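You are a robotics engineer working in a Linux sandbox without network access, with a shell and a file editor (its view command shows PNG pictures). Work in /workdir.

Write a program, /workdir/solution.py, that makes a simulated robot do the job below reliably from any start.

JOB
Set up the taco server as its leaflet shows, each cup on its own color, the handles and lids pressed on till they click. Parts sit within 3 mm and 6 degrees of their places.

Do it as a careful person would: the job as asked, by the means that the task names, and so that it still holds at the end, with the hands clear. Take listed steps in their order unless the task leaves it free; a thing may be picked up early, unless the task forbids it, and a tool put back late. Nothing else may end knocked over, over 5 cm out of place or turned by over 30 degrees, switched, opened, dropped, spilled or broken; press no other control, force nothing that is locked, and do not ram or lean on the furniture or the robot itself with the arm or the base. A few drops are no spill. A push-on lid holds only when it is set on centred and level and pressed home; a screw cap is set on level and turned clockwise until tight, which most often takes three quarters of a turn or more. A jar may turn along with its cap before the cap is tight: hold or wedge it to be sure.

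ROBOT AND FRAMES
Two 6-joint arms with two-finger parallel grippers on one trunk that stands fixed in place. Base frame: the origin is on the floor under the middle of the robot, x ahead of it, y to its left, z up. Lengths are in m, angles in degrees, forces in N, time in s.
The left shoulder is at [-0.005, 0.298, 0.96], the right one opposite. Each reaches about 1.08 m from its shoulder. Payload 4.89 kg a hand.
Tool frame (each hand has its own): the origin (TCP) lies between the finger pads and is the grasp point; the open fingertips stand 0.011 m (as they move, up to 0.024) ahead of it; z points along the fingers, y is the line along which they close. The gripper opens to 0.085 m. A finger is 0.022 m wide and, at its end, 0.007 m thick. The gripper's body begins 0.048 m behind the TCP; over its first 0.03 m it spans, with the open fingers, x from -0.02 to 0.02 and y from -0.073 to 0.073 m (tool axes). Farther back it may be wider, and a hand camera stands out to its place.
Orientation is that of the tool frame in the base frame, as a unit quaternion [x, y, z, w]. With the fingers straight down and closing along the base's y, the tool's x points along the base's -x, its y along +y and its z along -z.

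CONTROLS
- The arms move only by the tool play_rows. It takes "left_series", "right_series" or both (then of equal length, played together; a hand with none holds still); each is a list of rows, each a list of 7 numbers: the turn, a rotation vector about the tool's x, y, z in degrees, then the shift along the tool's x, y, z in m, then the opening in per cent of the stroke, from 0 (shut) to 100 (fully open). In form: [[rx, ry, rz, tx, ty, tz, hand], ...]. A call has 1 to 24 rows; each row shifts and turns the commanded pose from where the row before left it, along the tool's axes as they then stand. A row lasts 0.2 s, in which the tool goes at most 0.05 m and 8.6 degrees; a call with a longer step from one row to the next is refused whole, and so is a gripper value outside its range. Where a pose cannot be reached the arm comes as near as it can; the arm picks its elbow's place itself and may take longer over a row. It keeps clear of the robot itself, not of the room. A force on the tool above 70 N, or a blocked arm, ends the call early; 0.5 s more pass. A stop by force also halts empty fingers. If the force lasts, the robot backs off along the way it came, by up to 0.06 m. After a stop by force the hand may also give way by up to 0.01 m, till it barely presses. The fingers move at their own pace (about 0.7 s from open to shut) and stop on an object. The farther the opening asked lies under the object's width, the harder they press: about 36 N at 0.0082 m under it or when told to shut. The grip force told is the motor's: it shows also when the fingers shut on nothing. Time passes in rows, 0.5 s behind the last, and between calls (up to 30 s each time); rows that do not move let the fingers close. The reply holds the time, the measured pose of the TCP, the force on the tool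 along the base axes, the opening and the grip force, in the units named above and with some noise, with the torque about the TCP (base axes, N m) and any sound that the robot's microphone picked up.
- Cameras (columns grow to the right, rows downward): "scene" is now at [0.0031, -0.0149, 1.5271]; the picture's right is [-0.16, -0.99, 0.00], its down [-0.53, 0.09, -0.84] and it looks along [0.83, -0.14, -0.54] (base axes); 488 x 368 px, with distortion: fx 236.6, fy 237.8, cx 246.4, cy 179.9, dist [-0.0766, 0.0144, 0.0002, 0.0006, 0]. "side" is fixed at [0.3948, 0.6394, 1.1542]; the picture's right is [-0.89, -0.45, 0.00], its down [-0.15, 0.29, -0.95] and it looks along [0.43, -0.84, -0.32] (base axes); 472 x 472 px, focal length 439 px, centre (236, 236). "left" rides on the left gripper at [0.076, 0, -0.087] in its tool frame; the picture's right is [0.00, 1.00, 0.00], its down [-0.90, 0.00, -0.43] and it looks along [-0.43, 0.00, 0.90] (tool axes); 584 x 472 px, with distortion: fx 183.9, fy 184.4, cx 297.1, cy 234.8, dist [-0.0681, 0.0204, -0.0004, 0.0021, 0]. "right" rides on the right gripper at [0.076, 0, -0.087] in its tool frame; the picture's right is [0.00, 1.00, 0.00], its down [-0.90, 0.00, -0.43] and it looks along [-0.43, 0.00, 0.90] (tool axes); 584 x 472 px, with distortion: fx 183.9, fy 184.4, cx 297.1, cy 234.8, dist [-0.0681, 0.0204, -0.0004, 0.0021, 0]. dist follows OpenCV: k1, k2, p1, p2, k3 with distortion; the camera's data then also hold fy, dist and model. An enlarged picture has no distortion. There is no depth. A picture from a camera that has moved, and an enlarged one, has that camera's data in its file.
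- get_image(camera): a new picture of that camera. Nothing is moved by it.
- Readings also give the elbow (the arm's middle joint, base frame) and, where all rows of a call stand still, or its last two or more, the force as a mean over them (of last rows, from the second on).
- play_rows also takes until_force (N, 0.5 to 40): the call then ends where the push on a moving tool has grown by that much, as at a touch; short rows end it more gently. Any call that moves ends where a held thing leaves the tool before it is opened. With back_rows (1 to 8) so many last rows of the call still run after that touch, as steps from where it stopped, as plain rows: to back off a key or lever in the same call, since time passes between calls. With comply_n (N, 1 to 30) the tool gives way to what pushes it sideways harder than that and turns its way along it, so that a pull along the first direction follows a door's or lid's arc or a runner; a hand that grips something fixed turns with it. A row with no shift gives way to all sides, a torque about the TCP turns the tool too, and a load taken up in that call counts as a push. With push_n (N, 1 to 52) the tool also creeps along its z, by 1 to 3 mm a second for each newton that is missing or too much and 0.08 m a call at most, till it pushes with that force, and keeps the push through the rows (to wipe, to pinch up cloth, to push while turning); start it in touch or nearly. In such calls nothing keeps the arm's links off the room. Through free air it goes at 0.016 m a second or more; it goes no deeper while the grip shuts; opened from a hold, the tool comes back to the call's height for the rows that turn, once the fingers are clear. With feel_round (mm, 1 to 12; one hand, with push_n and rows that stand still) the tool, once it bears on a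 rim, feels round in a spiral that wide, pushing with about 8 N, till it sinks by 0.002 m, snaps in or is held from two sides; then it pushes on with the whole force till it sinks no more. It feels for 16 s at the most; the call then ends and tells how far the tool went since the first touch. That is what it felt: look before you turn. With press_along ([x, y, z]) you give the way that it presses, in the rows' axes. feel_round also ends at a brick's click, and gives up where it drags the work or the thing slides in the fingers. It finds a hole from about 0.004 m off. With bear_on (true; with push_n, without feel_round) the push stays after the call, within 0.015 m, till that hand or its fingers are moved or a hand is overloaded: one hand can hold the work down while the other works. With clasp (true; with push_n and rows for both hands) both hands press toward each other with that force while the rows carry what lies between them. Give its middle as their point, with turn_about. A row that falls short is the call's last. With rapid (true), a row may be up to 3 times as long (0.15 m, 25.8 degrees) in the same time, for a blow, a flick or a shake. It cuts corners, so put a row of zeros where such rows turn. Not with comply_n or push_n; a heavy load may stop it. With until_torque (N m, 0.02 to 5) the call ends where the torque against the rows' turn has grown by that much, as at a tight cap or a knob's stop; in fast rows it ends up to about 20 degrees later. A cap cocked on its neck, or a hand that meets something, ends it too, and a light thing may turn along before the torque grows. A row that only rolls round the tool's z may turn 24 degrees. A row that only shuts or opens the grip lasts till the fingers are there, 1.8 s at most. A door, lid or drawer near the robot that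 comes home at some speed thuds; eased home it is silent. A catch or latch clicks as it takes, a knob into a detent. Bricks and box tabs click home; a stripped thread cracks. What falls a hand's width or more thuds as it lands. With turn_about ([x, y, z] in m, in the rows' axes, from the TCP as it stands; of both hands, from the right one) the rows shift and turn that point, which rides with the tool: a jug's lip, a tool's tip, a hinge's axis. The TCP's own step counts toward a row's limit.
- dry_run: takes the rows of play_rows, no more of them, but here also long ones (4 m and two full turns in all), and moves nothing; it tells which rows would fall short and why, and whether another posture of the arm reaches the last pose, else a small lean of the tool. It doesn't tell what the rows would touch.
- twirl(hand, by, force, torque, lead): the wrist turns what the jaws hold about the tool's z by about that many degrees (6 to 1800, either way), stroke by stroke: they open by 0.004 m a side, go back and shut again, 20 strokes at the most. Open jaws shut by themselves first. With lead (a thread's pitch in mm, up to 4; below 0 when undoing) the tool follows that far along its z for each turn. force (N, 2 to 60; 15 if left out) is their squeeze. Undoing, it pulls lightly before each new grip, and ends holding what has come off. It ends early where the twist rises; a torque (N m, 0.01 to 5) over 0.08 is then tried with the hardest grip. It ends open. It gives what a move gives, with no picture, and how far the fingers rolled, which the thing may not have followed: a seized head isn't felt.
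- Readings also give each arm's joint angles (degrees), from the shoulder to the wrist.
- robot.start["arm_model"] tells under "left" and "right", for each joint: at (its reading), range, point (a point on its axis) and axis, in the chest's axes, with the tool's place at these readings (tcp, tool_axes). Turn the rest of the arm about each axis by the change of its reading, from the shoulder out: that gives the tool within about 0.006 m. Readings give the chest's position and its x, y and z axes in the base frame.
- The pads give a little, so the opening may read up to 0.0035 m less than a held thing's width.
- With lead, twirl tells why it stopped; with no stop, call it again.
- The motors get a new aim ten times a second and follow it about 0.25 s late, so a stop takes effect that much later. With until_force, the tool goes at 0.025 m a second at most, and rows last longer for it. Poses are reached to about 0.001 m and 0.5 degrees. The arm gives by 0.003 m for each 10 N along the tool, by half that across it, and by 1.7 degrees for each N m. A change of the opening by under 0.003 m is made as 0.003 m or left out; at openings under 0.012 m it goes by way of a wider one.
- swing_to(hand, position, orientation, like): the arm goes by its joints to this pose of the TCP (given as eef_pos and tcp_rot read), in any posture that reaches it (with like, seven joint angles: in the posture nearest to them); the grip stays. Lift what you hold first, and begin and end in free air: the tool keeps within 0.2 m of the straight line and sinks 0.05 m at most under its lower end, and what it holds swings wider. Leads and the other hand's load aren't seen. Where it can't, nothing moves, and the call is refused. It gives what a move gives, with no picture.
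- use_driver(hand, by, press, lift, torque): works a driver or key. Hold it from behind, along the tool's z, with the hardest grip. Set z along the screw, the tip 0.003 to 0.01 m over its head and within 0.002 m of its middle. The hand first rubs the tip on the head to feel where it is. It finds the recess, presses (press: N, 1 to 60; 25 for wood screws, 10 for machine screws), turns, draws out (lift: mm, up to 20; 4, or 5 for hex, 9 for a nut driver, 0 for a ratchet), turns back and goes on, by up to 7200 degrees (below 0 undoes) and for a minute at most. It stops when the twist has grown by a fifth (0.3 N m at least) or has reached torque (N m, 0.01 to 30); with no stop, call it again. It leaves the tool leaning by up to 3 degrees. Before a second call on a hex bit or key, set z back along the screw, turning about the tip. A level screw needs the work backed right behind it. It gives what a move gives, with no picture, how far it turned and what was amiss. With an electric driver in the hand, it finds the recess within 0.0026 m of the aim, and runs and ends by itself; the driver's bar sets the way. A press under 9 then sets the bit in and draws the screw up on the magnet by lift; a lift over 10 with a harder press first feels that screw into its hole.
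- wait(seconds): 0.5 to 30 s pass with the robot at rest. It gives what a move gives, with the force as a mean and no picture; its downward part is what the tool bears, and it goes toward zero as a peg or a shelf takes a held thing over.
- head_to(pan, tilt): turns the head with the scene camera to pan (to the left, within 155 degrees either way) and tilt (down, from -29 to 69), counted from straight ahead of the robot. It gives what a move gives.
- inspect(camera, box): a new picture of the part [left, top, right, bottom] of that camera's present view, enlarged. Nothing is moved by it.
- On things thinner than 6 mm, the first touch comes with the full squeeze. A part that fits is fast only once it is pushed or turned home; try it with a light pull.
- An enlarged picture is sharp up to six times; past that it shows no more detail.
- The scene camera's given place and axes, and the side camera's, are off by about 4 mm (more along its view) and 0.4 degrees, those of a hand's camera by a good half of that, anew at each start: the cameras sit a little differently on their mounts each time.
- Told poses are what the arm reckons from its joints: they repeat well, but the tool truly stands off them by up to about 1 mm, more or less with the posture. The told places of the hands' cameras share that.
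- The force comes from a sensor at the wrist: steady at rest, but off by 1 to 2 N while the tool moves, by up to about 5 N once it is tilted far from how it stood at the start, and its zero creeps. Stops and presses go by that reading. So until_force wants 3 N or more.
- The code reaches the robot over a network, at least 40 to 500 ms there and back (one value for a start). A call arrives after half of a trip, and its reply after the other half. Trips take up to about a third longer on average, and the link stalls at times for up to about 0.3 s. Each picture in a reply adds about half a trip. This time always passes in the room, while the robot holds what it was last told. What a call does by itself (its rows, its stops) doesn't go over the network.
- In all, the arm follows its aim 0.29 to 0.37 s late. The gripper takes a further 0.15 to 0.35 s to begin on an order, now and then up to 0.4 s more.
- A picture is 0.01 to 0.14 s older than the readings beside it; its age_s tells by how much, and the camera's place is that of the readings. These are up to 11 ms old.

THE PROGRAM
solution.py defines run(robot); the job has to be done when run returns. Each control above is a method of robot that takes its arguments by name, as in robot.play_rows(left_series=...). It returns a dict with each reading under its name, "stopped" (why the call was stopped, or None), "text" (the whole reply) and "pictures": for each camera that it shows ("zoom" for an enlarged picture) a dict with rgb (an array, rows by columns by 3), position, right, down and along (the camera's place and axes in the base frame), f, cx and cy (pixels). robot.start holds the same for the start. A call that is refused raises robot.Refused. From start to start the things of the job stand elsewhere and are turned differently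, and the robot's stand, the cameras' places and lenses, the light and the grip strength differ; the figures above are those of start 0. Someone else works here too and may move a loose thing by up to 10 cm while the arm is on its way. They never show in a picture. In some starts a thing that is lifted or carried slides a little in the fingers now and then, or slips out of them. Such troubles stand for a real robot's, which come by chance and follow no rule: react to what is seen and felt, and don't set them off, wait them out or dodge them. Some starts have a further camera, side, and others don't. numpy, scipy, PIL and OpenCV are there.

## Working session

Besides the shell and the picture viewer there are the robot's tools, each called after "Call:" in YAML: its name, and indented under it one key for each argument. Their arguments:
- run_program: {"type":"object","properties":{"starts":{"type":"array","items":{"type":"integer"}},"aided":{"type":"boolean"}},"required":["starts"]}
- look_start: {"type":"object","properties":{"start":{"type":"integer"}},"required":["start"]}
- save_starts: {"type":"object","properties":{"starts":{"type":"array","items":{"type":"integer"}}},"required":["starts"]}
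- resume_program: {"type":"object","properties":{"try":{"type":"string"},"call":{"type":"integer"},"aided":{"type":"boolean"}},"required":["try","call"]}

Start 0 reads:
time_s: 0.0
left_eef_pos: [0.5601, 0.0008, 1.0787]
left_tcp_rot: [0.002, 1.0, 0.001, 0.0]
left_wrist_force: [0.0, 0.0, 0.0]
left_wrist_torque: [0.0, 0.0, 0.0]
left_width: 0.0853
left_gripper_force: 0.1
left_joint angles: [28.2, 20.5, 0.0, 75.0, 95.5, 90.1, 28.0]
left_elbow: [0.188, 0.344, 1.3579]
right_eef_pos: [0.459, -0.4006, 1.0521]
right_tcp_rot: [-0.001, 1.0, 0.0, 0.0]
right_wrist_force: [0.0, 0.0, 0.0]
right_wrist_torque: [0.0, 0.0, 0.0]
right_width: 0.0853
right_gripper_force: 0.2
right_joint angles: [-16.8, -14.7, 0.0, 116.0, 101.3, 90.0, -16.9]
right_elbow: [-0.0411, -0.382, 1.3711]
chest position: [0.0, -0.0001, 0.96]
chest axes: [[1.0, 0.0, 0.0], [0.0, 1.0, 0.0], [0.0, 0.0, 1.0]]
head pan, tilt: [-9.5, 32.5]
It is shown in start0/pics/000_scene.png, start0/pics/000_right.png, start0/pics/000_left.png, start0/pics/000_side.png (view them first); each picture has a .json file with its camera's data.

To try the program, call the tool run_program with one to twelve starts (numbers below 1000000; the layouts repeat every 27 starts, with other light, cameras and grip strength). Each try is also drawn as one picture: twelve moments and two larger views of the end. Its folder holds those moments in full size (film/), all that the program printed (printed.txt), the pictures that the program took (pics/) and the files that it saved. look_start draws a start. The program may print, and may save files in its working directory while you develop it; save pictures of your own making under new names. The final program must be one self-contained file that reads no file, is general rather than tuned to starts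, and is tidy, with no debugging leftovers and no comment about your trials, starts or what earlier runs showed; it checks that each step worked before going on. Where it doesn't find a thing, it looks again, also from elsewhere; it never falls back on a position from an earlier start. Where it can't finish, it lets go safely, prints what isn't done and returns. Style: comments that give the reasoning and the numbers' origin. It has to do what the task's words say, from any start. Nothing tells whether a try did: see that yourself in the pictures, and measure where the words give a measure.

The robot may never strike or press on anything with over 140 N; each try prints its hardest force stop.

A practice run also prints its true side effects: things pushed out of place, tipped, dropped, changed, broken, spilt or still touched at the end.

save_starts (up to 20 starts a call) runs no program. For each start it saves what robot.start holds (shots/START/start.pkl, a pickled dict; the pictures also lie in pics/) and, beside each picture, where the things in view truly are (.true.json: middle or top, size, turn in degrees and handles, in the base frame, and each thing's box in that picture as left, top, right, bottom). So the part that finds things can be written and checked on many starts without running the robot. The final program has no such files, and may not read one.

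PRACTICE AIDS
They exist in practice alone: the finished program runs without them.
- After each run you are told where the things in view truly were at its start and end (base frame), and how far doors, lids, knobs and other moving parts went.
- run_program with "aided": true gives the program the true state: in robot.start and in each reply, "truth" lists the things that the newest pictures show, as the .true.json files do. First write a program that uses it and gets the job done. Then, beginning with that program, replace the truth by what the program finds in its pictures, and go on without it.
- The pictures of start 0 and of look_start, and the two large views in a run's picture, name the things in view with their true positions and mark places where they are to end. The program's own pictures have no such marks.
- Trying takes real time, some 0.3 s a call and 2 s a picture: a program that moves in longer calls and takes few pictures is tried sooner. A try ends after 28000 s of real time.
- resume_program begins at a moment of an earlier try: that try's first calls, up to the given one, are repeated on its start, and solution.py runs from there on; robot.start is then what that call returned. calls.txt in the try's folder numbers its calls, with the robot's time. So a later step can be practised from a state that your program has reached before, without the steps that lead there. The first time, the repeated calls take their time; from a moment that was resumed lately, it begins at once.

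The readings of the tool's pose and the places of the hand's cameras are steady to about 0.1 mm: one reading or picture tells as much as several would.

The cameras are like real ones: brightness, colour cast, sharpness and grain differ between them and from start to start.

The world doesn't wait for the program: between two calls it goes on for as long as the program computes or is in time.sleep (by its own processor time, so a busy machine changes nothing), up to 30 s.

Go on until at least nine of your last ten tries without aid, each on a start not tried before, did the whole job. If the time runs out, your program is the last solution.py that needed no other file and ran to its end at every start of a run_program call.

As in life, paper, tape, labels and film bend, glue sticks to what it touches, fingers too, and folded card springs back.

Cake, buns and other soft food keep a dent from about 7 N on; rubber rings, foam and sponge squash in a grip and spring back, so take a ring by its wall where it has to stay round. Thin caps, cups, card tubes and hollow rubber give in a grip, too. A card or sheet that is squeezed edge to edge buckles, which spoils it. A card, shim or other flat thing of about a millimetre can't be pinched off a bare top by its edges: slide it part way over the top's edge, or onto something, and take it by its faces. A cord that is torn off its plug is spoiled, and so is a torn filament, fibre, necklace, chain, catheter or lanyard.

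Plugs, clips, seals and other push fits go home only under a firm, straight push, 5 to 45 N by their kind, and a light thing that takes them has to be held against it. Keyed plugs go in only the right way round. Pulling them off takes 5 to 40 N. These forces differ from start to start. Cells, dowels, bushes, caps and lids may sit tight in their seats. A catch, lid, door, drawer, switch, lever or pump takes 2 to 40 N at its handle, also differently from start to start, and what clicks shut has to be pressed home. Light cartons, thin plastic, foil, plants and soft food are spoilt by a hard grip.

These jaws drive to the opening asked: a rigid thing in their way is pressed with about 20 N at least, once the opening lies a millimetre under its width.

```bash
cd /workdir; ls -laR . | head -50; cat start0/pics/*.json; nproc; python3 -V
```

```text
.:
total 16
drwxr-xr-x  4 agent agent 4096 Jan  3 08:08 .
drwxr-xr-x 22 root  root  4096 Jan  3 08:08 ..
drwxr-xr-x  2 agent agent 4096 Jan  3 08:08 pics
drwxr-xr-x  3 agent agent 4096 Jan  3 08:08 start0

./pics:
total 8
drwxr-xr-x 2 agent agent 4096 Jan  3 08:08 .
drwxr-xr-x 4 agent agent 4096 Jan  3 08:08 ..

./start0:
total 12
drwxr-xr-x 3 agent agent 4096 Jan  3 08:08 .
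drwxr-xr-x 4 agent agent 4096 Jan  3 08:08 ..
drwxr-xr-x 2 agent agent 4096 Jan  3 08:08 pics

./start0/pics:
total 1308
drwxr-xr-x 2 agent agent   4096 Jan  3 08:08 .
drwxr-xr-x 3 agent agent   4096 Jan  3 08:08 ..
-rw-r--r-- 1 agent agent    275 Jan  1  1970 000_left.json
-rw-r--r-- 1 agent agent 353674 Jan  1  1970 000_left.png
-rw-r--r-- 1 agent agent    275 Jan  1  1970 000_right.json
-rw-r--r-- 1 agent agent 366024 Jan  1  1970 000_right.png
-rw-r--r-- 1 agent agent    277 Jan  1  1970 000_scene.json
-rw-r--r-- 1 agent agent 248629 Jan  1  1970 000_scene.png
-rw-r--r-- 1 agent agent    199 Jan  1  1970 000_side.json
-rw-r--r-- 1 agent agent 335994 Jan  1  1970 000_side.png
{"position": [0.4849, 0.0012, 1.1652], "right": [0.0036, 1.0, 0.0014], "down": [0.9023, -0.0037, 0.4311], "along": [0.4311, -0.0003, -0.9023], "f": 183.9, "cx": 297.1, "cy": 234.8, "fy": 184.4, "dist": [-0.0681, 0.0204, -0.0004, 0.0021, 0], "model": "radial", "age_s": 0.044}{"position": [0.3829, -0.3993, 1.1396], "right": [-0.0016, 1.0, 0.0001], "down": [0.9026, 0.0014, 0.4306], "along": [0.4306, 0.0008, -0.9026], "f": 183.9, "cx": 297.1, "cy": 234.8, "fy": 184.4, "dist": [-0.0681, 0.0204, -0.0004, 0.0021, 0], "model": "radial", "age_s": 0.032}{"position": [0.0031, -0.0149, 1.5271], "right": [-0.1646, -0.9864, 0.0], "down": [-0.5299, 0.0884, -0.8435], "along": [0.832, -0.1388, -0.5372], "f": 236.6, "cx": 246.4, "cy": 179.9, "fy": 237.8, "dist": [-0.0766, 0.0144, 0.0002, 0.0006, 0], "model": "radial", "age_s": 0.048}{"position": [0.3948, 0.6394, 1.1542], "right": [-0.8906, -0.4549, 0.0], "down": [-0.1478, 0.2893, -0.9458], "along": [0.4302, -0.8423, -0.3249], "f": 439.2, "cx": 236.0, "cy": 236.0, "age_s": 0.046}2
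Python 3.13.15
```

View /workdir/start0/pics/000_scene.png

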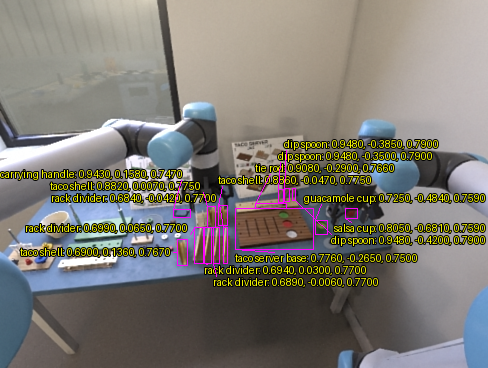

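View /workdir/start0/pics/000_right.png

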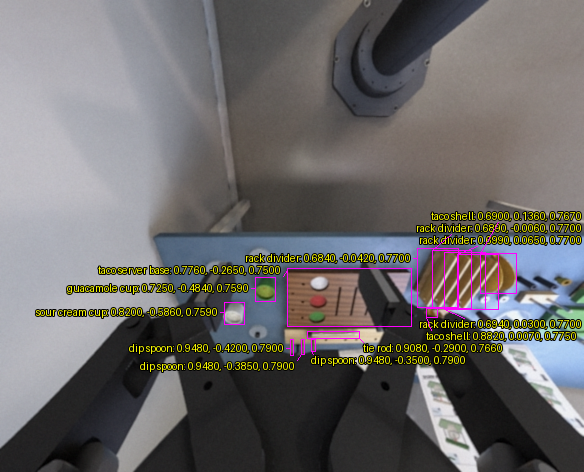

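View /workdir/start0/pics/000_left.png

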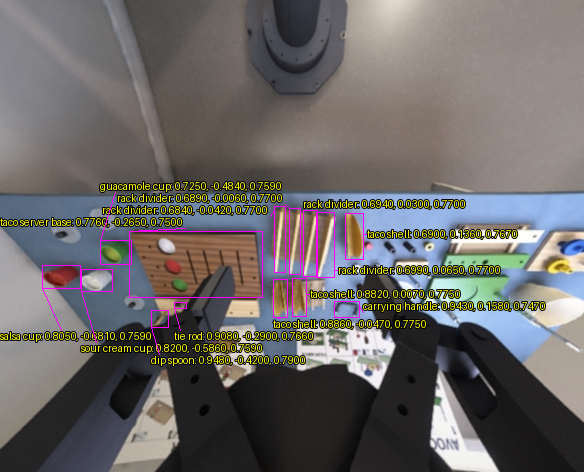

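View /workdir/start0/pics/000_side.png

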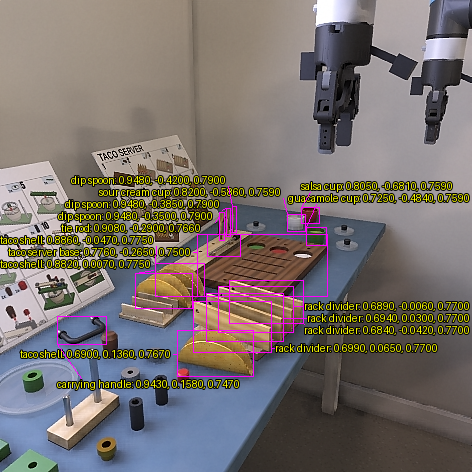

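Call:
save_starts:
  starts: [0,1,2,3,4,5,6,7,8,9,10,11,12,13,14,15,16,17,18,19]

```text
shots/0: start.pkl, pics/000_scene.true.json, pics/000_right.true.json, pics/000_left.true.json, pics/000_side.true.json
shots/1: start.pkl, pics/000_scene.true.json, pics/000_right.true.json, pics/000_left.true.json, pics/000_side.true.json
shots/2: start.pkl, pics/000_scene.true.json, pics/000_right.true.json, pics/000_left.true.json, pics/000_side.true.json
shots/3: start.pkl, pics/000_scene.true.json, pics/000_right.true.json, pics/000_left.true.json, pics/000_side.true.json
shots/4: start.pkl, pics/000_scene.true.json, pics/000_right.true.json, pics/000_left.true.json, pics/000_side.true.json
shots/5: start.pkl, pics/000_scene.true.json, pics/000_right.true.json, pics/000_left.true.json, pics/000_side.true.json
shots/6: start.pkl, pics/000_scene.true.json, pics/000_right.true.json, pics/000_left.true.json, pics/000_side.true.json
shots/7: start.pkl, pics/000_scene.true.json, pics/000_right.true.json, pics/000_left.true.json, pics/000_side.true.json
shots/8: start.pkl, pics/000_scene.true.json, pics/000_right.true.json, pics/000_left.true.json, pics/000_side.true.json
shots/9: start.pkl, pics/000_scene.true.json, pics/000_right.true.json, pics/000_left.true.json, pics/000_side.true.json
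shots/10: start.pkl, pics/000_scene.true.json, pics/000_right.true.json, pics/000_left.true.json, pics/000_side.true.json
shots/11: start.pkl, pics/000_scene.true.json, pics/000_right.true.json, pics/000_left.true.json, pics/000_side.true.json
shots/12: start.pkl, pics/000_scene.true.json, pics/000_right.true.json, pics/000_left.true.json, pics/000_side.true.json
shots/13: start.pkl, pics/000_scene.true.json, pics/000_right.true.json, pics/000_left.true.json, pics/000_side.true.json
shots/14: start.pkl, pics/000_scene.true.json, pics/000_right.true.json, pics/000_left.true.json, pics/000_side.true.json
shots/15: start.pkl, pics/000_scene.true.json, pics/000_right.true.json, pics/000_left.true.json, pics/000_side.true.json
shots/16: start.pkl, pics/000_scene.true.json, pics/000_right.true.json, pics/000_left.true.json, pics/000_side.true.json
shots/17: start.pkl, pics/000_scene.true.json, pics/000_right.true.json, pics/000_left.true.json, pics/000_side.true.json
shots/18: start.pkl, pics/000_scene.true.json, pics/000_right.true.json, pics/000_left.true.json, pics/000_side.true.json
shots/19: start.pkl, pics/000_scene.true.json, pics/000_right.true.json, pics/000_left.true.json, pics/000_side.true.json
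```

Call:
look_start:
  start: 1

```text
time_s: 0.0
left_eef_pos: [0.5604, 0.0177, 1.0671]
left_tcp_rot: [0.0, 1.0, 0.0, 0.001]
left_wrist_force: [0.0, 0.0, 0.0]
left_wrist_torque: [0.0, 0.0, 0.0]
left_width: 0.0853
left_gripper_force: 0.1
left_joint angles: [26.8, 19.1, 0.0, 78.5, 97.7, 90.0, 26.7]
left_elbow: [0.1811, 0.351, 1.362]
right_eef_pos: [0.4744, -0.4256, 1.0267]
right_tcp_rot: [0.0, 1.0, 0.0, 0.001]
right_wrist_force: [0.0, 0.0, 0.0]
right_wrist_torque: [0.0, 0.0, 0.0]
right_width: 0.0853
right_gripper_force: 0.2
right_joint angles: [-19.6, -11.5, 0.0, 117.5, 106.1, 90.0, -19.7]
right_elbow: [-0.018, -0.385, 1.376]
chest position: [0.0001, 0.0002, 0.96]
chest axes: [[1.0, 0.0, 0.0], [0.0, 1.0, 0.0], [0.0, 0.0, 1.0]]
head pan, tilt: [-19.9, 44.2]
pictures: runs/002_start1/pics/000_scene.png, runs/002_start1/pics/000_right.png, runs/002_start1/pics/000_left.png, runs/002_start1/pics/000_side.png
```

```bash
cd /workdir; cat shots/0/pics/000_scene.true.json; echo; cat shots/0/pics/000_side.true.json; echo;  python3 -c "
import pickle
s=pickle.load(open('shots/0/start.pkl','rb'))
for k,v in s.items():
    if k!='pictures': print(k,v)
print({k:{a:(b if a!='rgb' else b.shape) for a,b in v.items()} for k,v in s['pictures'].items()})
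"
```

```text
{"time_s": 0.0, "things": [{"name": "taco server base", "centre": [0.776, -0.265, 0.75], "size": [0.324, 0.2, 0.02], "yaw": -91.0, "tilt": 0, "foot_top_z": [0.74, 0.76], "box": [235, 208, 313, 249]}, {"name": "rack divider", "centre": [0.699, 0.065, 0.77], "size": [0.006, 0.156, 0.052], "yaw": -98.0, "tilt": 0, "foot_top_z": [0.744, 0.796], "box": [194, 227, 203, 263]}, {"name": "rack divider", "centre": [0.694, 0.03, 0.77], "size": [0.006, 0.156, 0.052], "yaw": -98.0, "tilt": 0, "foot_top_z": [0.744, 0.796], "box": [204, 227, 211, 263]}, {"name": "rack divider", "centre": [0.689, -0.006, 0.77], "size": [0.006, 0.156, 0.052], "yaw": -98.0, "tilt": 0, "foot_top_z": [0.744, 0.796], "box": [213, 227, 219, 263]}, {"name": "rack divider", "centre": [0.684, -0.042, 0.77], "size": [0.006, 0.156, 0.052], "yaw": -98.0, "tilt": 0, "foot_top_z": [0.744, 0.796], "box": [223, 227, 227, 263]}, {"name": "taco shell", "centre": [0.69, 0.136, 0.767], "size": [0.035, 0.122, 0.055], "yaw": 100.0, "tilt": 0, "foot_top_z": [0.74, 0.795], "box": [177, 239, 187, 265]}, {"name": "taco shell", "centre": [0.882, 0.007, 0.775], "size": [0.035, 0.122, 0.055], "yaw": -86.0, "tilt": 0, "foot_top_z": [0.748, 0.803], "box": [207, 206, 215, 227]}, {"name": "taco shell", "centre": [0.886, -0.047, 0.775], "size": [0.035, 0.122, 0.055], "yaw": -86.0, "tilt": 0, "foot_top_z": [0.748, 0.803], "box": [218, 205, 227, 225]}, {"name": "tie rod", "centre": [0.908, -0.29, 0.766], "size": [0.016, 0.016, 0.162], "yaw": -180.0, "tilt": 90, "foot_top_z": [0.758, 0.774], "box": [255, 203, 286, 208]}, {"name": "guacamole cup", "centre": [0.725, -0.484, 0.759], "size": [0.054, 0.054, 0.038], "yaw": 88.0, "tilt": 0, "foot_top_z": [0.74, 0.778], "box": [315, 220, 327, 234]}, {"name": "dip spoon", "centre": [0.948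, -0.35, 0.79], "size": [0.022, 0.008, 0.093], "yaw": -90.0, "tilt": 0, "foot_top_z": [0.743, 0.836], "box": [278, 189, 283, 202]}, {"name": "salsa cup", "centre": [0.805, -0.681, 0.759], "size": [0.054, 0.054, 0.038], "yaw": 119.0, "tilt": 0, "foot_top_z": [0.74, 0.778], "box": [345, 208, 357, 218]}, {"name": "dip spoon", "centre": [0.948, -0.385, 0.79], "size": [0.022, 0.008, 0.093], "yaw": -90.0, "tilt": 0, "foot_top_z": [0.743, 0.836], "box": [284, 188, 289, 201]}, {"name": "sour cream cup", "centre": [0.82, -0.586, 0.759], "size": [0.054, 0.054, 0.038], "yaw": 76.0, "tilt": 0, "foot_top_z": [0.74, 0.778]}, {"name": "dip spoon", "centre": [0.948, -0.42, 0.79], "size": [0.022, 0.008, 0.093], "yaw": -90.0, "tilt": 0, "foot_top_z": [0.743, 0.836], "box": [292, 188, 295, 200]}, {"name": "carrying handle", "centre": [0.943, 0.158, 0.747], "size": [0.015, 0.079, 0.051], "yaw": 166.0, "tilt": 95, "foot_top_z": [0.737, 0.756], "box": [173, 209, 190, 217]}]}
{"time_s": 0.0, "things": [{"name": "taco server base", "centre": [0.776, -0.265, 0.75], "size": [0.324, 0.2, 0.02], "yaw": -91.0, "tilt": 0, "foot_top_z": [0.74, 0.76], "box": [197, 234, 327, 296]}, {"name": "rack divider", "centre": [0.699, 0.065, 0.77], "size": [0.006, 0.156, 0.052], "yaw": -98.0, "tilt": 0, "foot_top_z": [0.744, 0.796], "box": [193, 301, 271, 352]}, {"name": "rack divider", "centre": [0.694, 0.03, 0.77], "size": [0.006, 0.156, 0.052], "yaw": -98.0, "tilt": 0, "foot_top_z": [0.744, 0.796], "box": [206, 293, 283, 341]}, {"name": "rack divider", "centre": [0.689, -0.006, 0.77], "size": [0.006, 0.156, 0.052], "yaw": -98.0, "tilt": 0, "foot_top_z": [0.744, 0.796], "box": [218, 286, 293, 332]}, {"name": "rack divider", "centre": [0.684, -0.042, 0.77], "size": [0.006, 0.156, 0.052], "yaw": -98.0, "tilt": 0,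 "foot_top_z": [0.744, 0.796], "box": [229, 280, 303, 323]}, {"name": "taco shell", "centre": [0.69, 0.136, 0.767], "size": [0.035, 0.122, 0.055], "yaw": 100.0, "tilt": 0, "foot_top_z": [0.74, 0.795], "box": [177, 330, 253, 376]}, {"name": "taco shell", "centre": [0.882, 0.007, 0.775], "size": [0.035, 0.122, 0.055], "yaw": -86.0, "tilt": 0, "foot_top_z": [0.748, 0.803], "box": [135, 273, 192, 308]}, {"name": "taco shell", "centre": [0.886, -0.047, 0.775], "size": [0.035, 0.122, 0.055], "yaw": -86.0, "tilt": 0, "foot_top_z": [0.748, 0.803], "box": [155, 263, 204, 296]}, {"name": "tie rod", "centre": [0.908, -0.29, 0.766], "size": [0.016, 0.016, 0.162], "yaw": -180.0, "tilt": 90, "foot_top_z": [0.758, 0.774], "box": [207, 234, 240, 256]}, {"name": "guacamole cup", "centre": [0.725, -0.484, 0.759], "size": [0.054, 0.054, 0.038], "yaw": 88.0, "tilt": 0, "foot_top_z": [0.74, 0.778], "box": [306, 227, 326, 245]}, {"name": "dip spoon", "centre": [0.948, -0.35, 0.79], "size": [0.022, 0.008, 0.093], "yaw": -90.0, "tilt": 0, "foot_top_z": [0.743, 0.836], "box": [219, 212, 224, 240]}, {"name": "salsa cup", "centre": [0.805, -0.681, 0.759], "size": [0.054, 0.054, 0.038], "yaw": 119.0, "tilt": 0, "foot_top_z": [0.74, 0.778], "box": [301, 207, 319, 223]}, {"name": "dip spoon", "centre": [0.948, -0.385, 0.79], "size": [0.022, 0.008, 0.093], "yaw": -90.0, "tilt": 0, "foot_top_z": [0.743, 0.836], "box": [226, 208, 230, 236]}, {"name": "sour cream cup", "centre": [0.82, -0.586, 0.759], "size": [0.054, 0.054, 0.038], "yaw": 76.0, "tilt": 0, "foot_top_z": [0.74, 0.778], "box": [287, 214, 305, 231]}, {"name": "dip spoon", "centre": [0.948, -0.42, 0.79], "size": [0.022, 0.008, 0.093], "yaw": -90.0, "tilt": 0, "foot_top_z": [0.743, 0.836], "box": [232, 206, 236, 232]}, {"name": "carrying handle",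 "centre": [0.943, 0.158, 0.747], "size": [0.015, 0.079, 0.051], "yaw": 166.0, "tilt": 95, "foot_top_z": [0.737, 0.756], "box": [57, 316, 106, 344]}]}
stopped None
text time_s: 0.0
left_eef_pos: [0.5601, 0.0008, 1.0787]
left_tcp_rot: [0.002, 1.0, 0.001, 0.0]
left_wrist_force: [0.0, 0.0, 0.0]
left_wrist_torque: [0.0, 0.0, 0.0]
left_width: 0.0853
left_gripper_force: 0.1
left_joint angles: [28.2, 20.5, 0.0, 75.0, 95.5, 90.1, 28.0]
left_elbow: [0.188, 0.344, 1.3579]
right_eef_pos: [0.459, -0.4006, 1.0521]
right_tcp_rot: [-0.001, 1.0, 0.0, 0.0]
right_wrist_force: [0.0, 0.0, 0.0]
right_wrist_torque: [0.0, 0.0, 0.0]
right_width: 0.0853
right_gripper_force: 0.2
right_joint angles: [-16.8, -14.7, 0.0, 116.0, 101.3, 90.0, -16.9]
right_elbow: [-0.0411, -0.382, 1.3711]
chest position: [0.0, -0.0001, 0.96]
chest axes: [[1.0, 0.0, 0.0], [0.0, 1.0, 0.0], [0.0, 0.0, 1.0]]
head pan, tilt: [-9.5, 32.5]
time_s 0.0
left_eef_pos [0.5601, 0.0008, 1.0787]
left_tcp_rot [0.002, 1.0, 0.001, 0.0]
left_wrist_force [0.0, 0.0, 0.0]
left_wrist_torque [0.0, 0.0, 0.0]
left_width 0.0853
left_gripper_force 0.1
left_joint angles [28.2, 20.5, 0.0, 75.0, 95.5, 90.1, 28.0]
left_elbow [0.188, 0.344, 1.3579]
right_eef_pos [0.459, -0.4006, 1.0521]
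right_tcp_rot [-0.001, 1.0, 0.0, 0.0]
right_wrist_force [0.0, 0.0, 0.0]
right_wrist_torque [0.0, 0.0, 0.0]
right_width 0.0853
right_gripper_force 0.2
right_joint angles [-16.8, -14.7, 0.0, 116.0, 101.3, 90.0, -16.9]
right_elbow [-0.0411, -0.382, 1.3711]
chest position [0.0, -0.0001, 0.96]
chest axes [[1.0, 0.0, 0.0], [0.0, 1.0, 0.0], [0.0, 0.0, 1.0]]
head pan, tilt [-9.5, 32.5]
arm_model {'left': {'at': [28.16, 20.45, 0.0, 75.05, 95.49, 90.12, 27.95], 'range': [[-170.0, 170.0], [-95.0, 112.0], [0.0, 0.0], [2.0, 164.0], [-66.0, 273.0], [-170.0, 170.0], [-175.0, 175.0]], 'point': [[0.06, 0.42, 0.0], [-0.0051, 0.2983, 0.0], [-0.0051, 0.2983, 0.0], [0.1876, 0.3438, 0.3982], [0.5316, 0.1596, 0.3607], [0.4717, 0.0477, 0.3607], [0.56, 0.0007, 0.2607]], 'axis': [[0.0, 0.0, -1.0], [0.4719, 0.8817, 0.0], [0.0, 0.0, 0.0], [0.4719, 0.8817, 0.0], [-0.4719, -0.8817, 0.0], [0.8817, -0.4719, -0.0002], [-0.0009, -0.0019, 1.0]], 'slides': [False, False, False, False, False, False, False], 'tcp': [0.5601, 0.0009, 0.1186], 'tool_axes': [[-1.0, 0.0036, -0.0008], [0.0036, 1.0, 0.0019], [0.0009, 0.0019, -1.0]]}, 'right': {'at': [-16.85, -14.73, 0.0, 116.02, 101.3, 89.97, -16.93], 'range': [[-170.0, 170.0], [-95.0, 112.0], [0.0, 0.0], [2.0, 164.0], [-66.0, 273.0], [-170.0, 170.0], [-175.0, 175.0]], 'point': [[0.06, -0.42, 0.0], [0.1, -0.2879, 0.0], [0.1, -0.2879, 0.0], [-0.0414, -0.382, 0.411], [0.3265, -0.4934, 0.3342], [0.3633, -0.3719, 0.3342], [0.4591, -0.4008, 0.2342]], 'axis': [[0.0, 0.0, 1.0], [0.2898, 0.9571, 0.0], [0.0, 0.0, 0.0], [0.2898, 0.9571, 0.0], [-0.2898, -0.9571, 0.0], [-0.9571, 0.2898, 0.0], [0.0002, 0.0005, -1.0]], 'slides': [False, False, False, False, False, False, False], 'tcp': [0.4591, -0.4007, 0.0922], 'tool_axes': [[-1.0, -0.0015, -0.0002], [-0.0015, 1.0, 0.0005], [0.0002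, 0.0005, -1.0]]}}
{'scene': {'position': array([ 0.0031, -0.0149,  1.5271]), 'right': array([-0.1646, -0.9864,  0.    ]), 'down': array([-0.5299,  0.0884, -0.8435]), 'along': array([ 0.832 , -0.1388, -0.5372]), 'f': 236.6, 'cx': 246.4, 'cy': 179.9, 'fy': 237.8, 'dist': array([-0.0766,  0.0144,  0.0002,  0.0006,  0.    ]), 'model': 'radial', 'age_s': 0.048, 'rgb': (368, 488, 3)}, 'right': {'position': array([ 0.3829, -0.3993,  1.1396]), 'right': array([-1.6e-03,  1.0e+00,  1.0e-04]), 'down': array([0.9026, 0.0014, 0.4306]), 'along': array([ 4.306e-01,  8.000e-04, -9.026e-01]), 'f': 183.9, 'cx': 297.1, 'cy': 234.8, 'fy': 184.4, 'dist': array([-0.0681,  0.0204, -0.0004,  0.0021,  0.    ]), 'model': 'radial', 'age_s': 0.032, 'rgb': (472, 584, 3)}, 'left': {'position': array([0.4849, 0.0012, 1.1652]), 'right': array([0.0036, 1.    , 0.0014]), 'down': array([ 0.9023, -0.0037,  0.4311]), 'along': array([ 4.311e-01, -3.000e-04, -9.023e-01]), 'f': 183.9, 'cx': 297.1, 'cy': 234.8, 'fy': 184.4, 'dist': array([-0.0681,  0.0204, -0.0004,  0.0021,  0.    ]), 'model': 'radial', 'age_s': 0.044, 'rgb': (472, 584, 3)}, 'side': {'position': array([0.3948, 0.6394, 1.1542]), 'right': array([-0.8906, -0.4549,  0.    ]), 'down': array([-0.1478,  0.2893, -0.9458]), 'along': array([ 0.4302, -0.8423, -0.3249]), 'f': 439.2, 'cx': 236.0, 'cy': 236.0, 'age_s': 0.046, 'rgb': (472, 472, 3)}}
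```

View /workdir/runs/002_start1/pics/000_side.png

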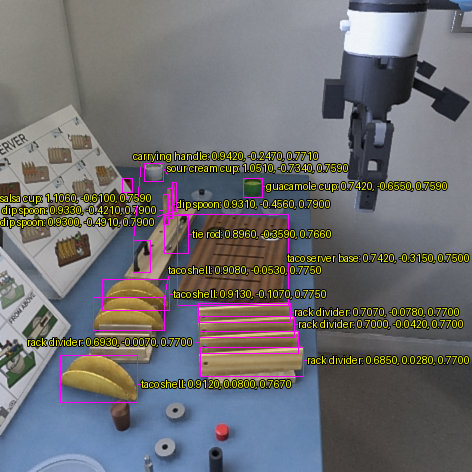

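View /workdir/runs/002_start1/pics/000_scene.png

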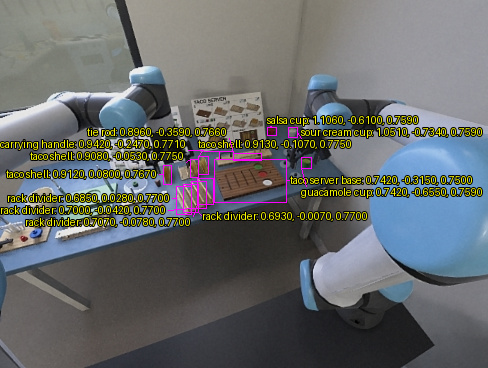

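```bash
cd /workdir; cat > solution.py <<'E'
import numpy as np
from PIL import Image
def run(robot):
    print([t for t in robot.start.get('truth',[])] if 'truth' in robot.start else None)
    print(dir(robot))
    def insp(cam,box,name):
        r=robot.inspect(camera=cam,box=box)
        p=r['pictures']['zoom']
        print(name,{k:v for k,v in p.items() if k!='rgb'},p['rgb'].shape, r['text'])
        Image.fromarray(p['rgb']).save(name+'.png')
    insp('scene',[188,88,268,148],'leaf')
    insp('scene',[188,88,228,118],'leaf1')
    insp('scene',[228,88,268,118],'leaf2')
    insp('scene',[188,118,228,148],'leaf3')
    insp('scene',[228,118,268,148],'leaf4')
    insp('scene',[150,110,330,220],'all')
    insp('scene',[210,130,300,205],'base')
    insp('side',[110,160,310,310],'sbase')
E
```

```text
(no output)
```

Call:
run_program:
  starts: [1]
  aided: true

```text
start 1: the program ran to its end; ended at 3 s after 8 calls; force stops 0; side effects: none; picture: runs/003_start1/film.png
truly, at the start (base frame, m): taco server base middle [0.742, -0.315, 0.75], turned -91.0 degrees; rack divider middle [0.685, 0.028, 0.77], turned -78.0 degrees; rack divider middle [0.693, -0.007, 0.77], turned -78.0 degrees; rack divider middle [0.7, -0.042, 0.77], turned -78.0 degrees; rack divider middle [0.707, -0.078, 0.77], turned -78.0 degrees; taco shell middle [0.912, 0.08, 0.767], turned -99.0 degrees; taco shell middle [0.908, -0.053, 0.775], turned -85.0 degrees; taco shell middle [0.913, -0.107, 0.775], turned -85.0 degrees; tie rod middle [0.896, -0.359, 0.766], turned 177.0 degrees; guacamole cup middle [0.742, -0.655, 0.759], turned 15.0 degrees; dip spoon middle [0.933, -0.421, 0.79], turned -93.0 degrees; salsa cup middle [1.106, -0.61, 0.759],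 turned -35.0 degrees; dip spoon middle [0.931, -0.456, 0.79], turned -93.0 degrees; sour cream cup middle [1.051, -0.734, 0.759], turned 152.0 degrees; dip spoon middle [0.93, -0.491, 0.79], turned -93.0 degrees; carrying handle middle [0.942, -0.247, 0.771], turned -3.0 degrees
truly, at the end (base frame, m): taco server base middle [0.742, -0.315, 0.75], turned -91.0 degrees; rack divider middle [0.685, 0.028, 0.77], turned -78.0 degrees; rack divider middle [0.693, -0.007, 0.77], turned -78.0 degrees; rack divider middle [0.7, -0.042, 0.77], turned -78.0 degrees; rack divider middle [0.707, -0.078, 0.77], turned -78.0 degrees; taco shell middle [0.912, 0.08, 0.767], turned -99.0 degrees; taco shell middle [0.908, -0.053, 0.775], turned -85.0 degrees; taco shell middle [0.913, -0.107, 0.775], turned -85.0 degrees; tie rod middle [0.896, -0.359, 0.766], turned 177.0 degrees; guacamole cup middle [0.742, -0.655, 0.759], turned 15.0 degrees; dip spoon middle [0.933, -0.421, 0.79], turned -93.0 degrees; salsa cup middle [1.106, -0.61, 0.759], turned -35.0 degrees; dip spoon middle [0.931, -0.456, 0.79], turned -93.0 degrees; sour cream cup middle [1.051, -0.734, 0.759], turned 152.0 degrees; dip spoon middle [0.93, -0.491, 0.79], turned -93.0 degrees; carrying handle middle [0.942, -0.247, 0.771], turned -3.0 degrees
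__str__', '__subclasshook__', '__weakref__', '_answer', '_n', 'start']
leaf {'position': array([-0.0082, -0.0283,  1.5093]), 'right': array([-0.341 , -0.9401,  0.    ]), 'down': array([-0.6558,  0.2379, -0.7165]), 'along': array([ 0.6735, -0.2443, -0.6976]), 'f': 1278.2, 'cx': 356.7, 'cy': 560.5, 'age_s': 0.035} (372, 488, 3) 5.99 times; it has an f, cx and cy of its own
leaf1 {'position': array([-0.0082, -0.0282,  1.5093]), 'right': array([-0.341 , -0.9401,  0.    ]), 'down': array([-0.6558,  0.2379, -0.7165]), 'along': array([ 0.6735, -0.2443, -0.6976]), 'f': 2539.4, 'cx': 708.7, 'cy': 1109.9, 'age_s': 0.049} (372, 488, 3) 11.89 times; it has an f, cx and cy of its own
leaf2 {'position': array([-0.0082, -0.0283,  1.5093]), 'right': array([-0.341 , -0.9401,  0.    ]), 'down': array([-0.6558,  0.2379, -0.7165]), 'along': array([ 0.6735, -0.2443, -0.6976]), 'f': 2567.7, 'cx': 224.3, 'cy': 1116.9, 'age_s': 0.02} (372, 488, 3) 12.03 times; it has an f, cx and cy of its own
leaf3 {'position': array([-0.0082, -0.0283,  1.5093]), 'right': array([-0.341 , -0.9401,  0.    ]), 'down': array([-0.6558,  0.2379, -0.7165]), 'along': array([ 0.6735, -0.2443, -0.6976]), 'f': 2562.0, 'cx': 709.6, 'cy': 751.2, 'age_s': 0.047} (372, 488, 3) 12.00 times; it has an f, cx and cy of its own
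leaf4 {'position': array([-0.0082, -0.0283,  1.5093]), 'right': array([-0.341 , -0.9401,  0.    ]), 'down': array([-0.6558,  0.2379, -0.7165]), 'along': array([ 0.6735, -0.2443, -0.6976]), 'f': 2585.0, 'cx': 224.7, 'cy': 754.1, 'age_s': 0.044} (372, 488, 3) 12.11 times; it has an f, cx and cy of its own
all {'position': array([-0.0082, -0.0283,  1.5093]), 'right': array([-0.341 , -0.9401,  0.    ]), 'down': array([-0.6558,  0.2379, -0.7165]), 'along': array([ 0.6735, -0.2443, -0.6976]), 'f': 566.1, 'cx': 261.9, 'cy': 226.7, 'age_s': 0.018} (372, 488, 3) 2.65 times; it has an f, cx and cy of its own
base {'position': array([-0.0082, -0.0283,  1.5093]), 'right': array([-0.341 , -0.9401,  0.    ]), 'down': array([-0.6558,  0.2379, -0.7165]), 'along': array([ 0.6735, -0.2443, -0.6976]), 'f': 1057.7, 'cx': 200.8, 'cy': 248.0, 'age_s': 0.036} (372, 488, 3) 4.95 times; it has an f, cx and cy of its own
sbase {'position': array([0.6503, 0.5404, 1.2896]), 'right': array([-0.9927, -0.1209,  0.    ]), 'down': array([-0.0603,  0.4952, -0.8667]), 'along': array([ 0.1048, -0.8603, -0.4989]), 'f': 1085.0, 'cx': 297.4, 'cy': 238.4, 'age_s': 0.071} (472, 472, 3) 2.36 times; it has an f, cx and cy of its own
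```

```bash
cd /workdir; ls -R runs/003_start1 | head -60; head -c 1500 runs/003_start1/printed.txt; cat runs/003_start1/calls.txt; cd runs/003_start1; python3 -c "
from PIL import Image
import glob
f=lambda n:Image.open(glob.glob('**/'+n+'.png',recursive=True)[0])
f('leaf').resize((1464,1116),Image.BICUBIC).save('/workdir/pics/leaf.png')
f('all').resize((1464,1116),Image.BICUBIC).save('/workdir/pics/all.png')
f('base').resize((976,744),Image.BICUBIC).save('/workdir/pics/base.png')
f('sbase').resize((944,944),Image.BICUBIC).save('/workdir/pics/sbase.png')
"
```

```text
runs/003_start1:
all.png
base.png
calls.txt
film
film.png
leaf.png
leaf1.png
leaf2.png
leaf3.png
leaf4.png
pics
printed.txt
sbase.png
solution.py

runs/003_start1/film:
00_0s.png
01_0s.png
02_0s.png
03_0s.png
04_0s.png
05_0s.png
06_3s.png
07_3s.png
08_3s.png
09_3s.png
10_3s.png
11_3s.png

runs/003_start1/pics:
000_left.json
000_left.png
000_right.json
000_right.png
000_scene.json
000_scene.png
000_side.json
000_side.png
001_zoom.json
001_zoom.png
002_zoom.json
002_zoom.png
003_zoom.json
003_zoom.png
004_zoom.json
004_zoom.png
005_zoom.json
005_zoom.png
006_zoom.json
006_zoom.png
007_zoom.json
007_zoom.png
008_zoom.json
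008_zoom.png
[{'name': 'taco server base', 'centre': [0.742, -0.315, 0.75], 'size': [0.324, 0.2, 0.02], 'yaw': -91.0, 'tilt': 0, 'foot_top_z': [0.74, 0.76]}, {'name': 'rack divider', 'centre': [0.685, 0.028, 0.77], 'size': [0.006, 0.156, 0.052], 'yaw': -78.0, 'tilt': 0, 'foot_top_z': [0.744, 0.796]}, {'name': 'rack divider', 'centre': [0.693, -0.007, 0.77], 'size': [0.006, 0.156, 0.052], 'yaw': -78.0, 'tilt': 0, 'foot_top_z': [0.744, 0.796]}, {'name': 'rack divider', 'centre': [0.7, -0.042, 0.77], 'size': [0.006, 0.156, 0.052], 'yaw': -78.0, 'tilt': 0, 'foot_top_z': [0.744, 0.796]}, {'name': 'rack divider', 'centre': [0.707, -0.078, 0.77], 'size': [0.006, 0.156, 0.052], 'yaw': -78.0, 'tilt': 0, 'foot_top_z': [0.744, 0.796]}, {'name': 'taco shell', 'centre': [0.912, 0.08, 0.767], 'size': [0.035, 0.122, 0.055], 'yaw': -99.0, 'tilt': 0, 'foot_top_z': [0.74, 0.795]}, {'name': 'taco shell', 'centre': [0.908, -0.053, 0.775], 'size': [0.035, 0.122, 0.055], 'yaw': -85.0, 'tilt': 0, 'foot_top_z': [0.748, 0.803]}, {'name': 'taco shell', 'centre': [0.913, -0.107, 0.775], 'size': [0.035, 0.122, 0.055], 'yaw': -85.0, 'tilt': 0, 'foot_top_z': [0.748, 0.803]}, {'name': 'tie rod', 'centre': [0.896, -0.359, 0.766], 'size': [0.016, 0.016, 0.162], 'yaw': 177.0, 'tilt': 90, 'foot_top_z': [0.758, 0.774]}, {'name': 'guacamole cup', 'centre': [0.742, -0.655, 0.759], 'size': [0.054, 0.054, 0.038], 'yaw': 15.0, 'tilt': 0, 'foot_top_z': [0.74, 0.778]}, {'name': 'dip spoon', 'centre': [0.933, -0.421, 0.79], 'size':1 0.1 s inspect
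2 0.5 s inspect
3 0.9 s inspect
4 1.2 s inspect
5 1.6 s inspect
6 1.9 s inspect
7 2.2 s inspect
8 2.6 s inspect
```

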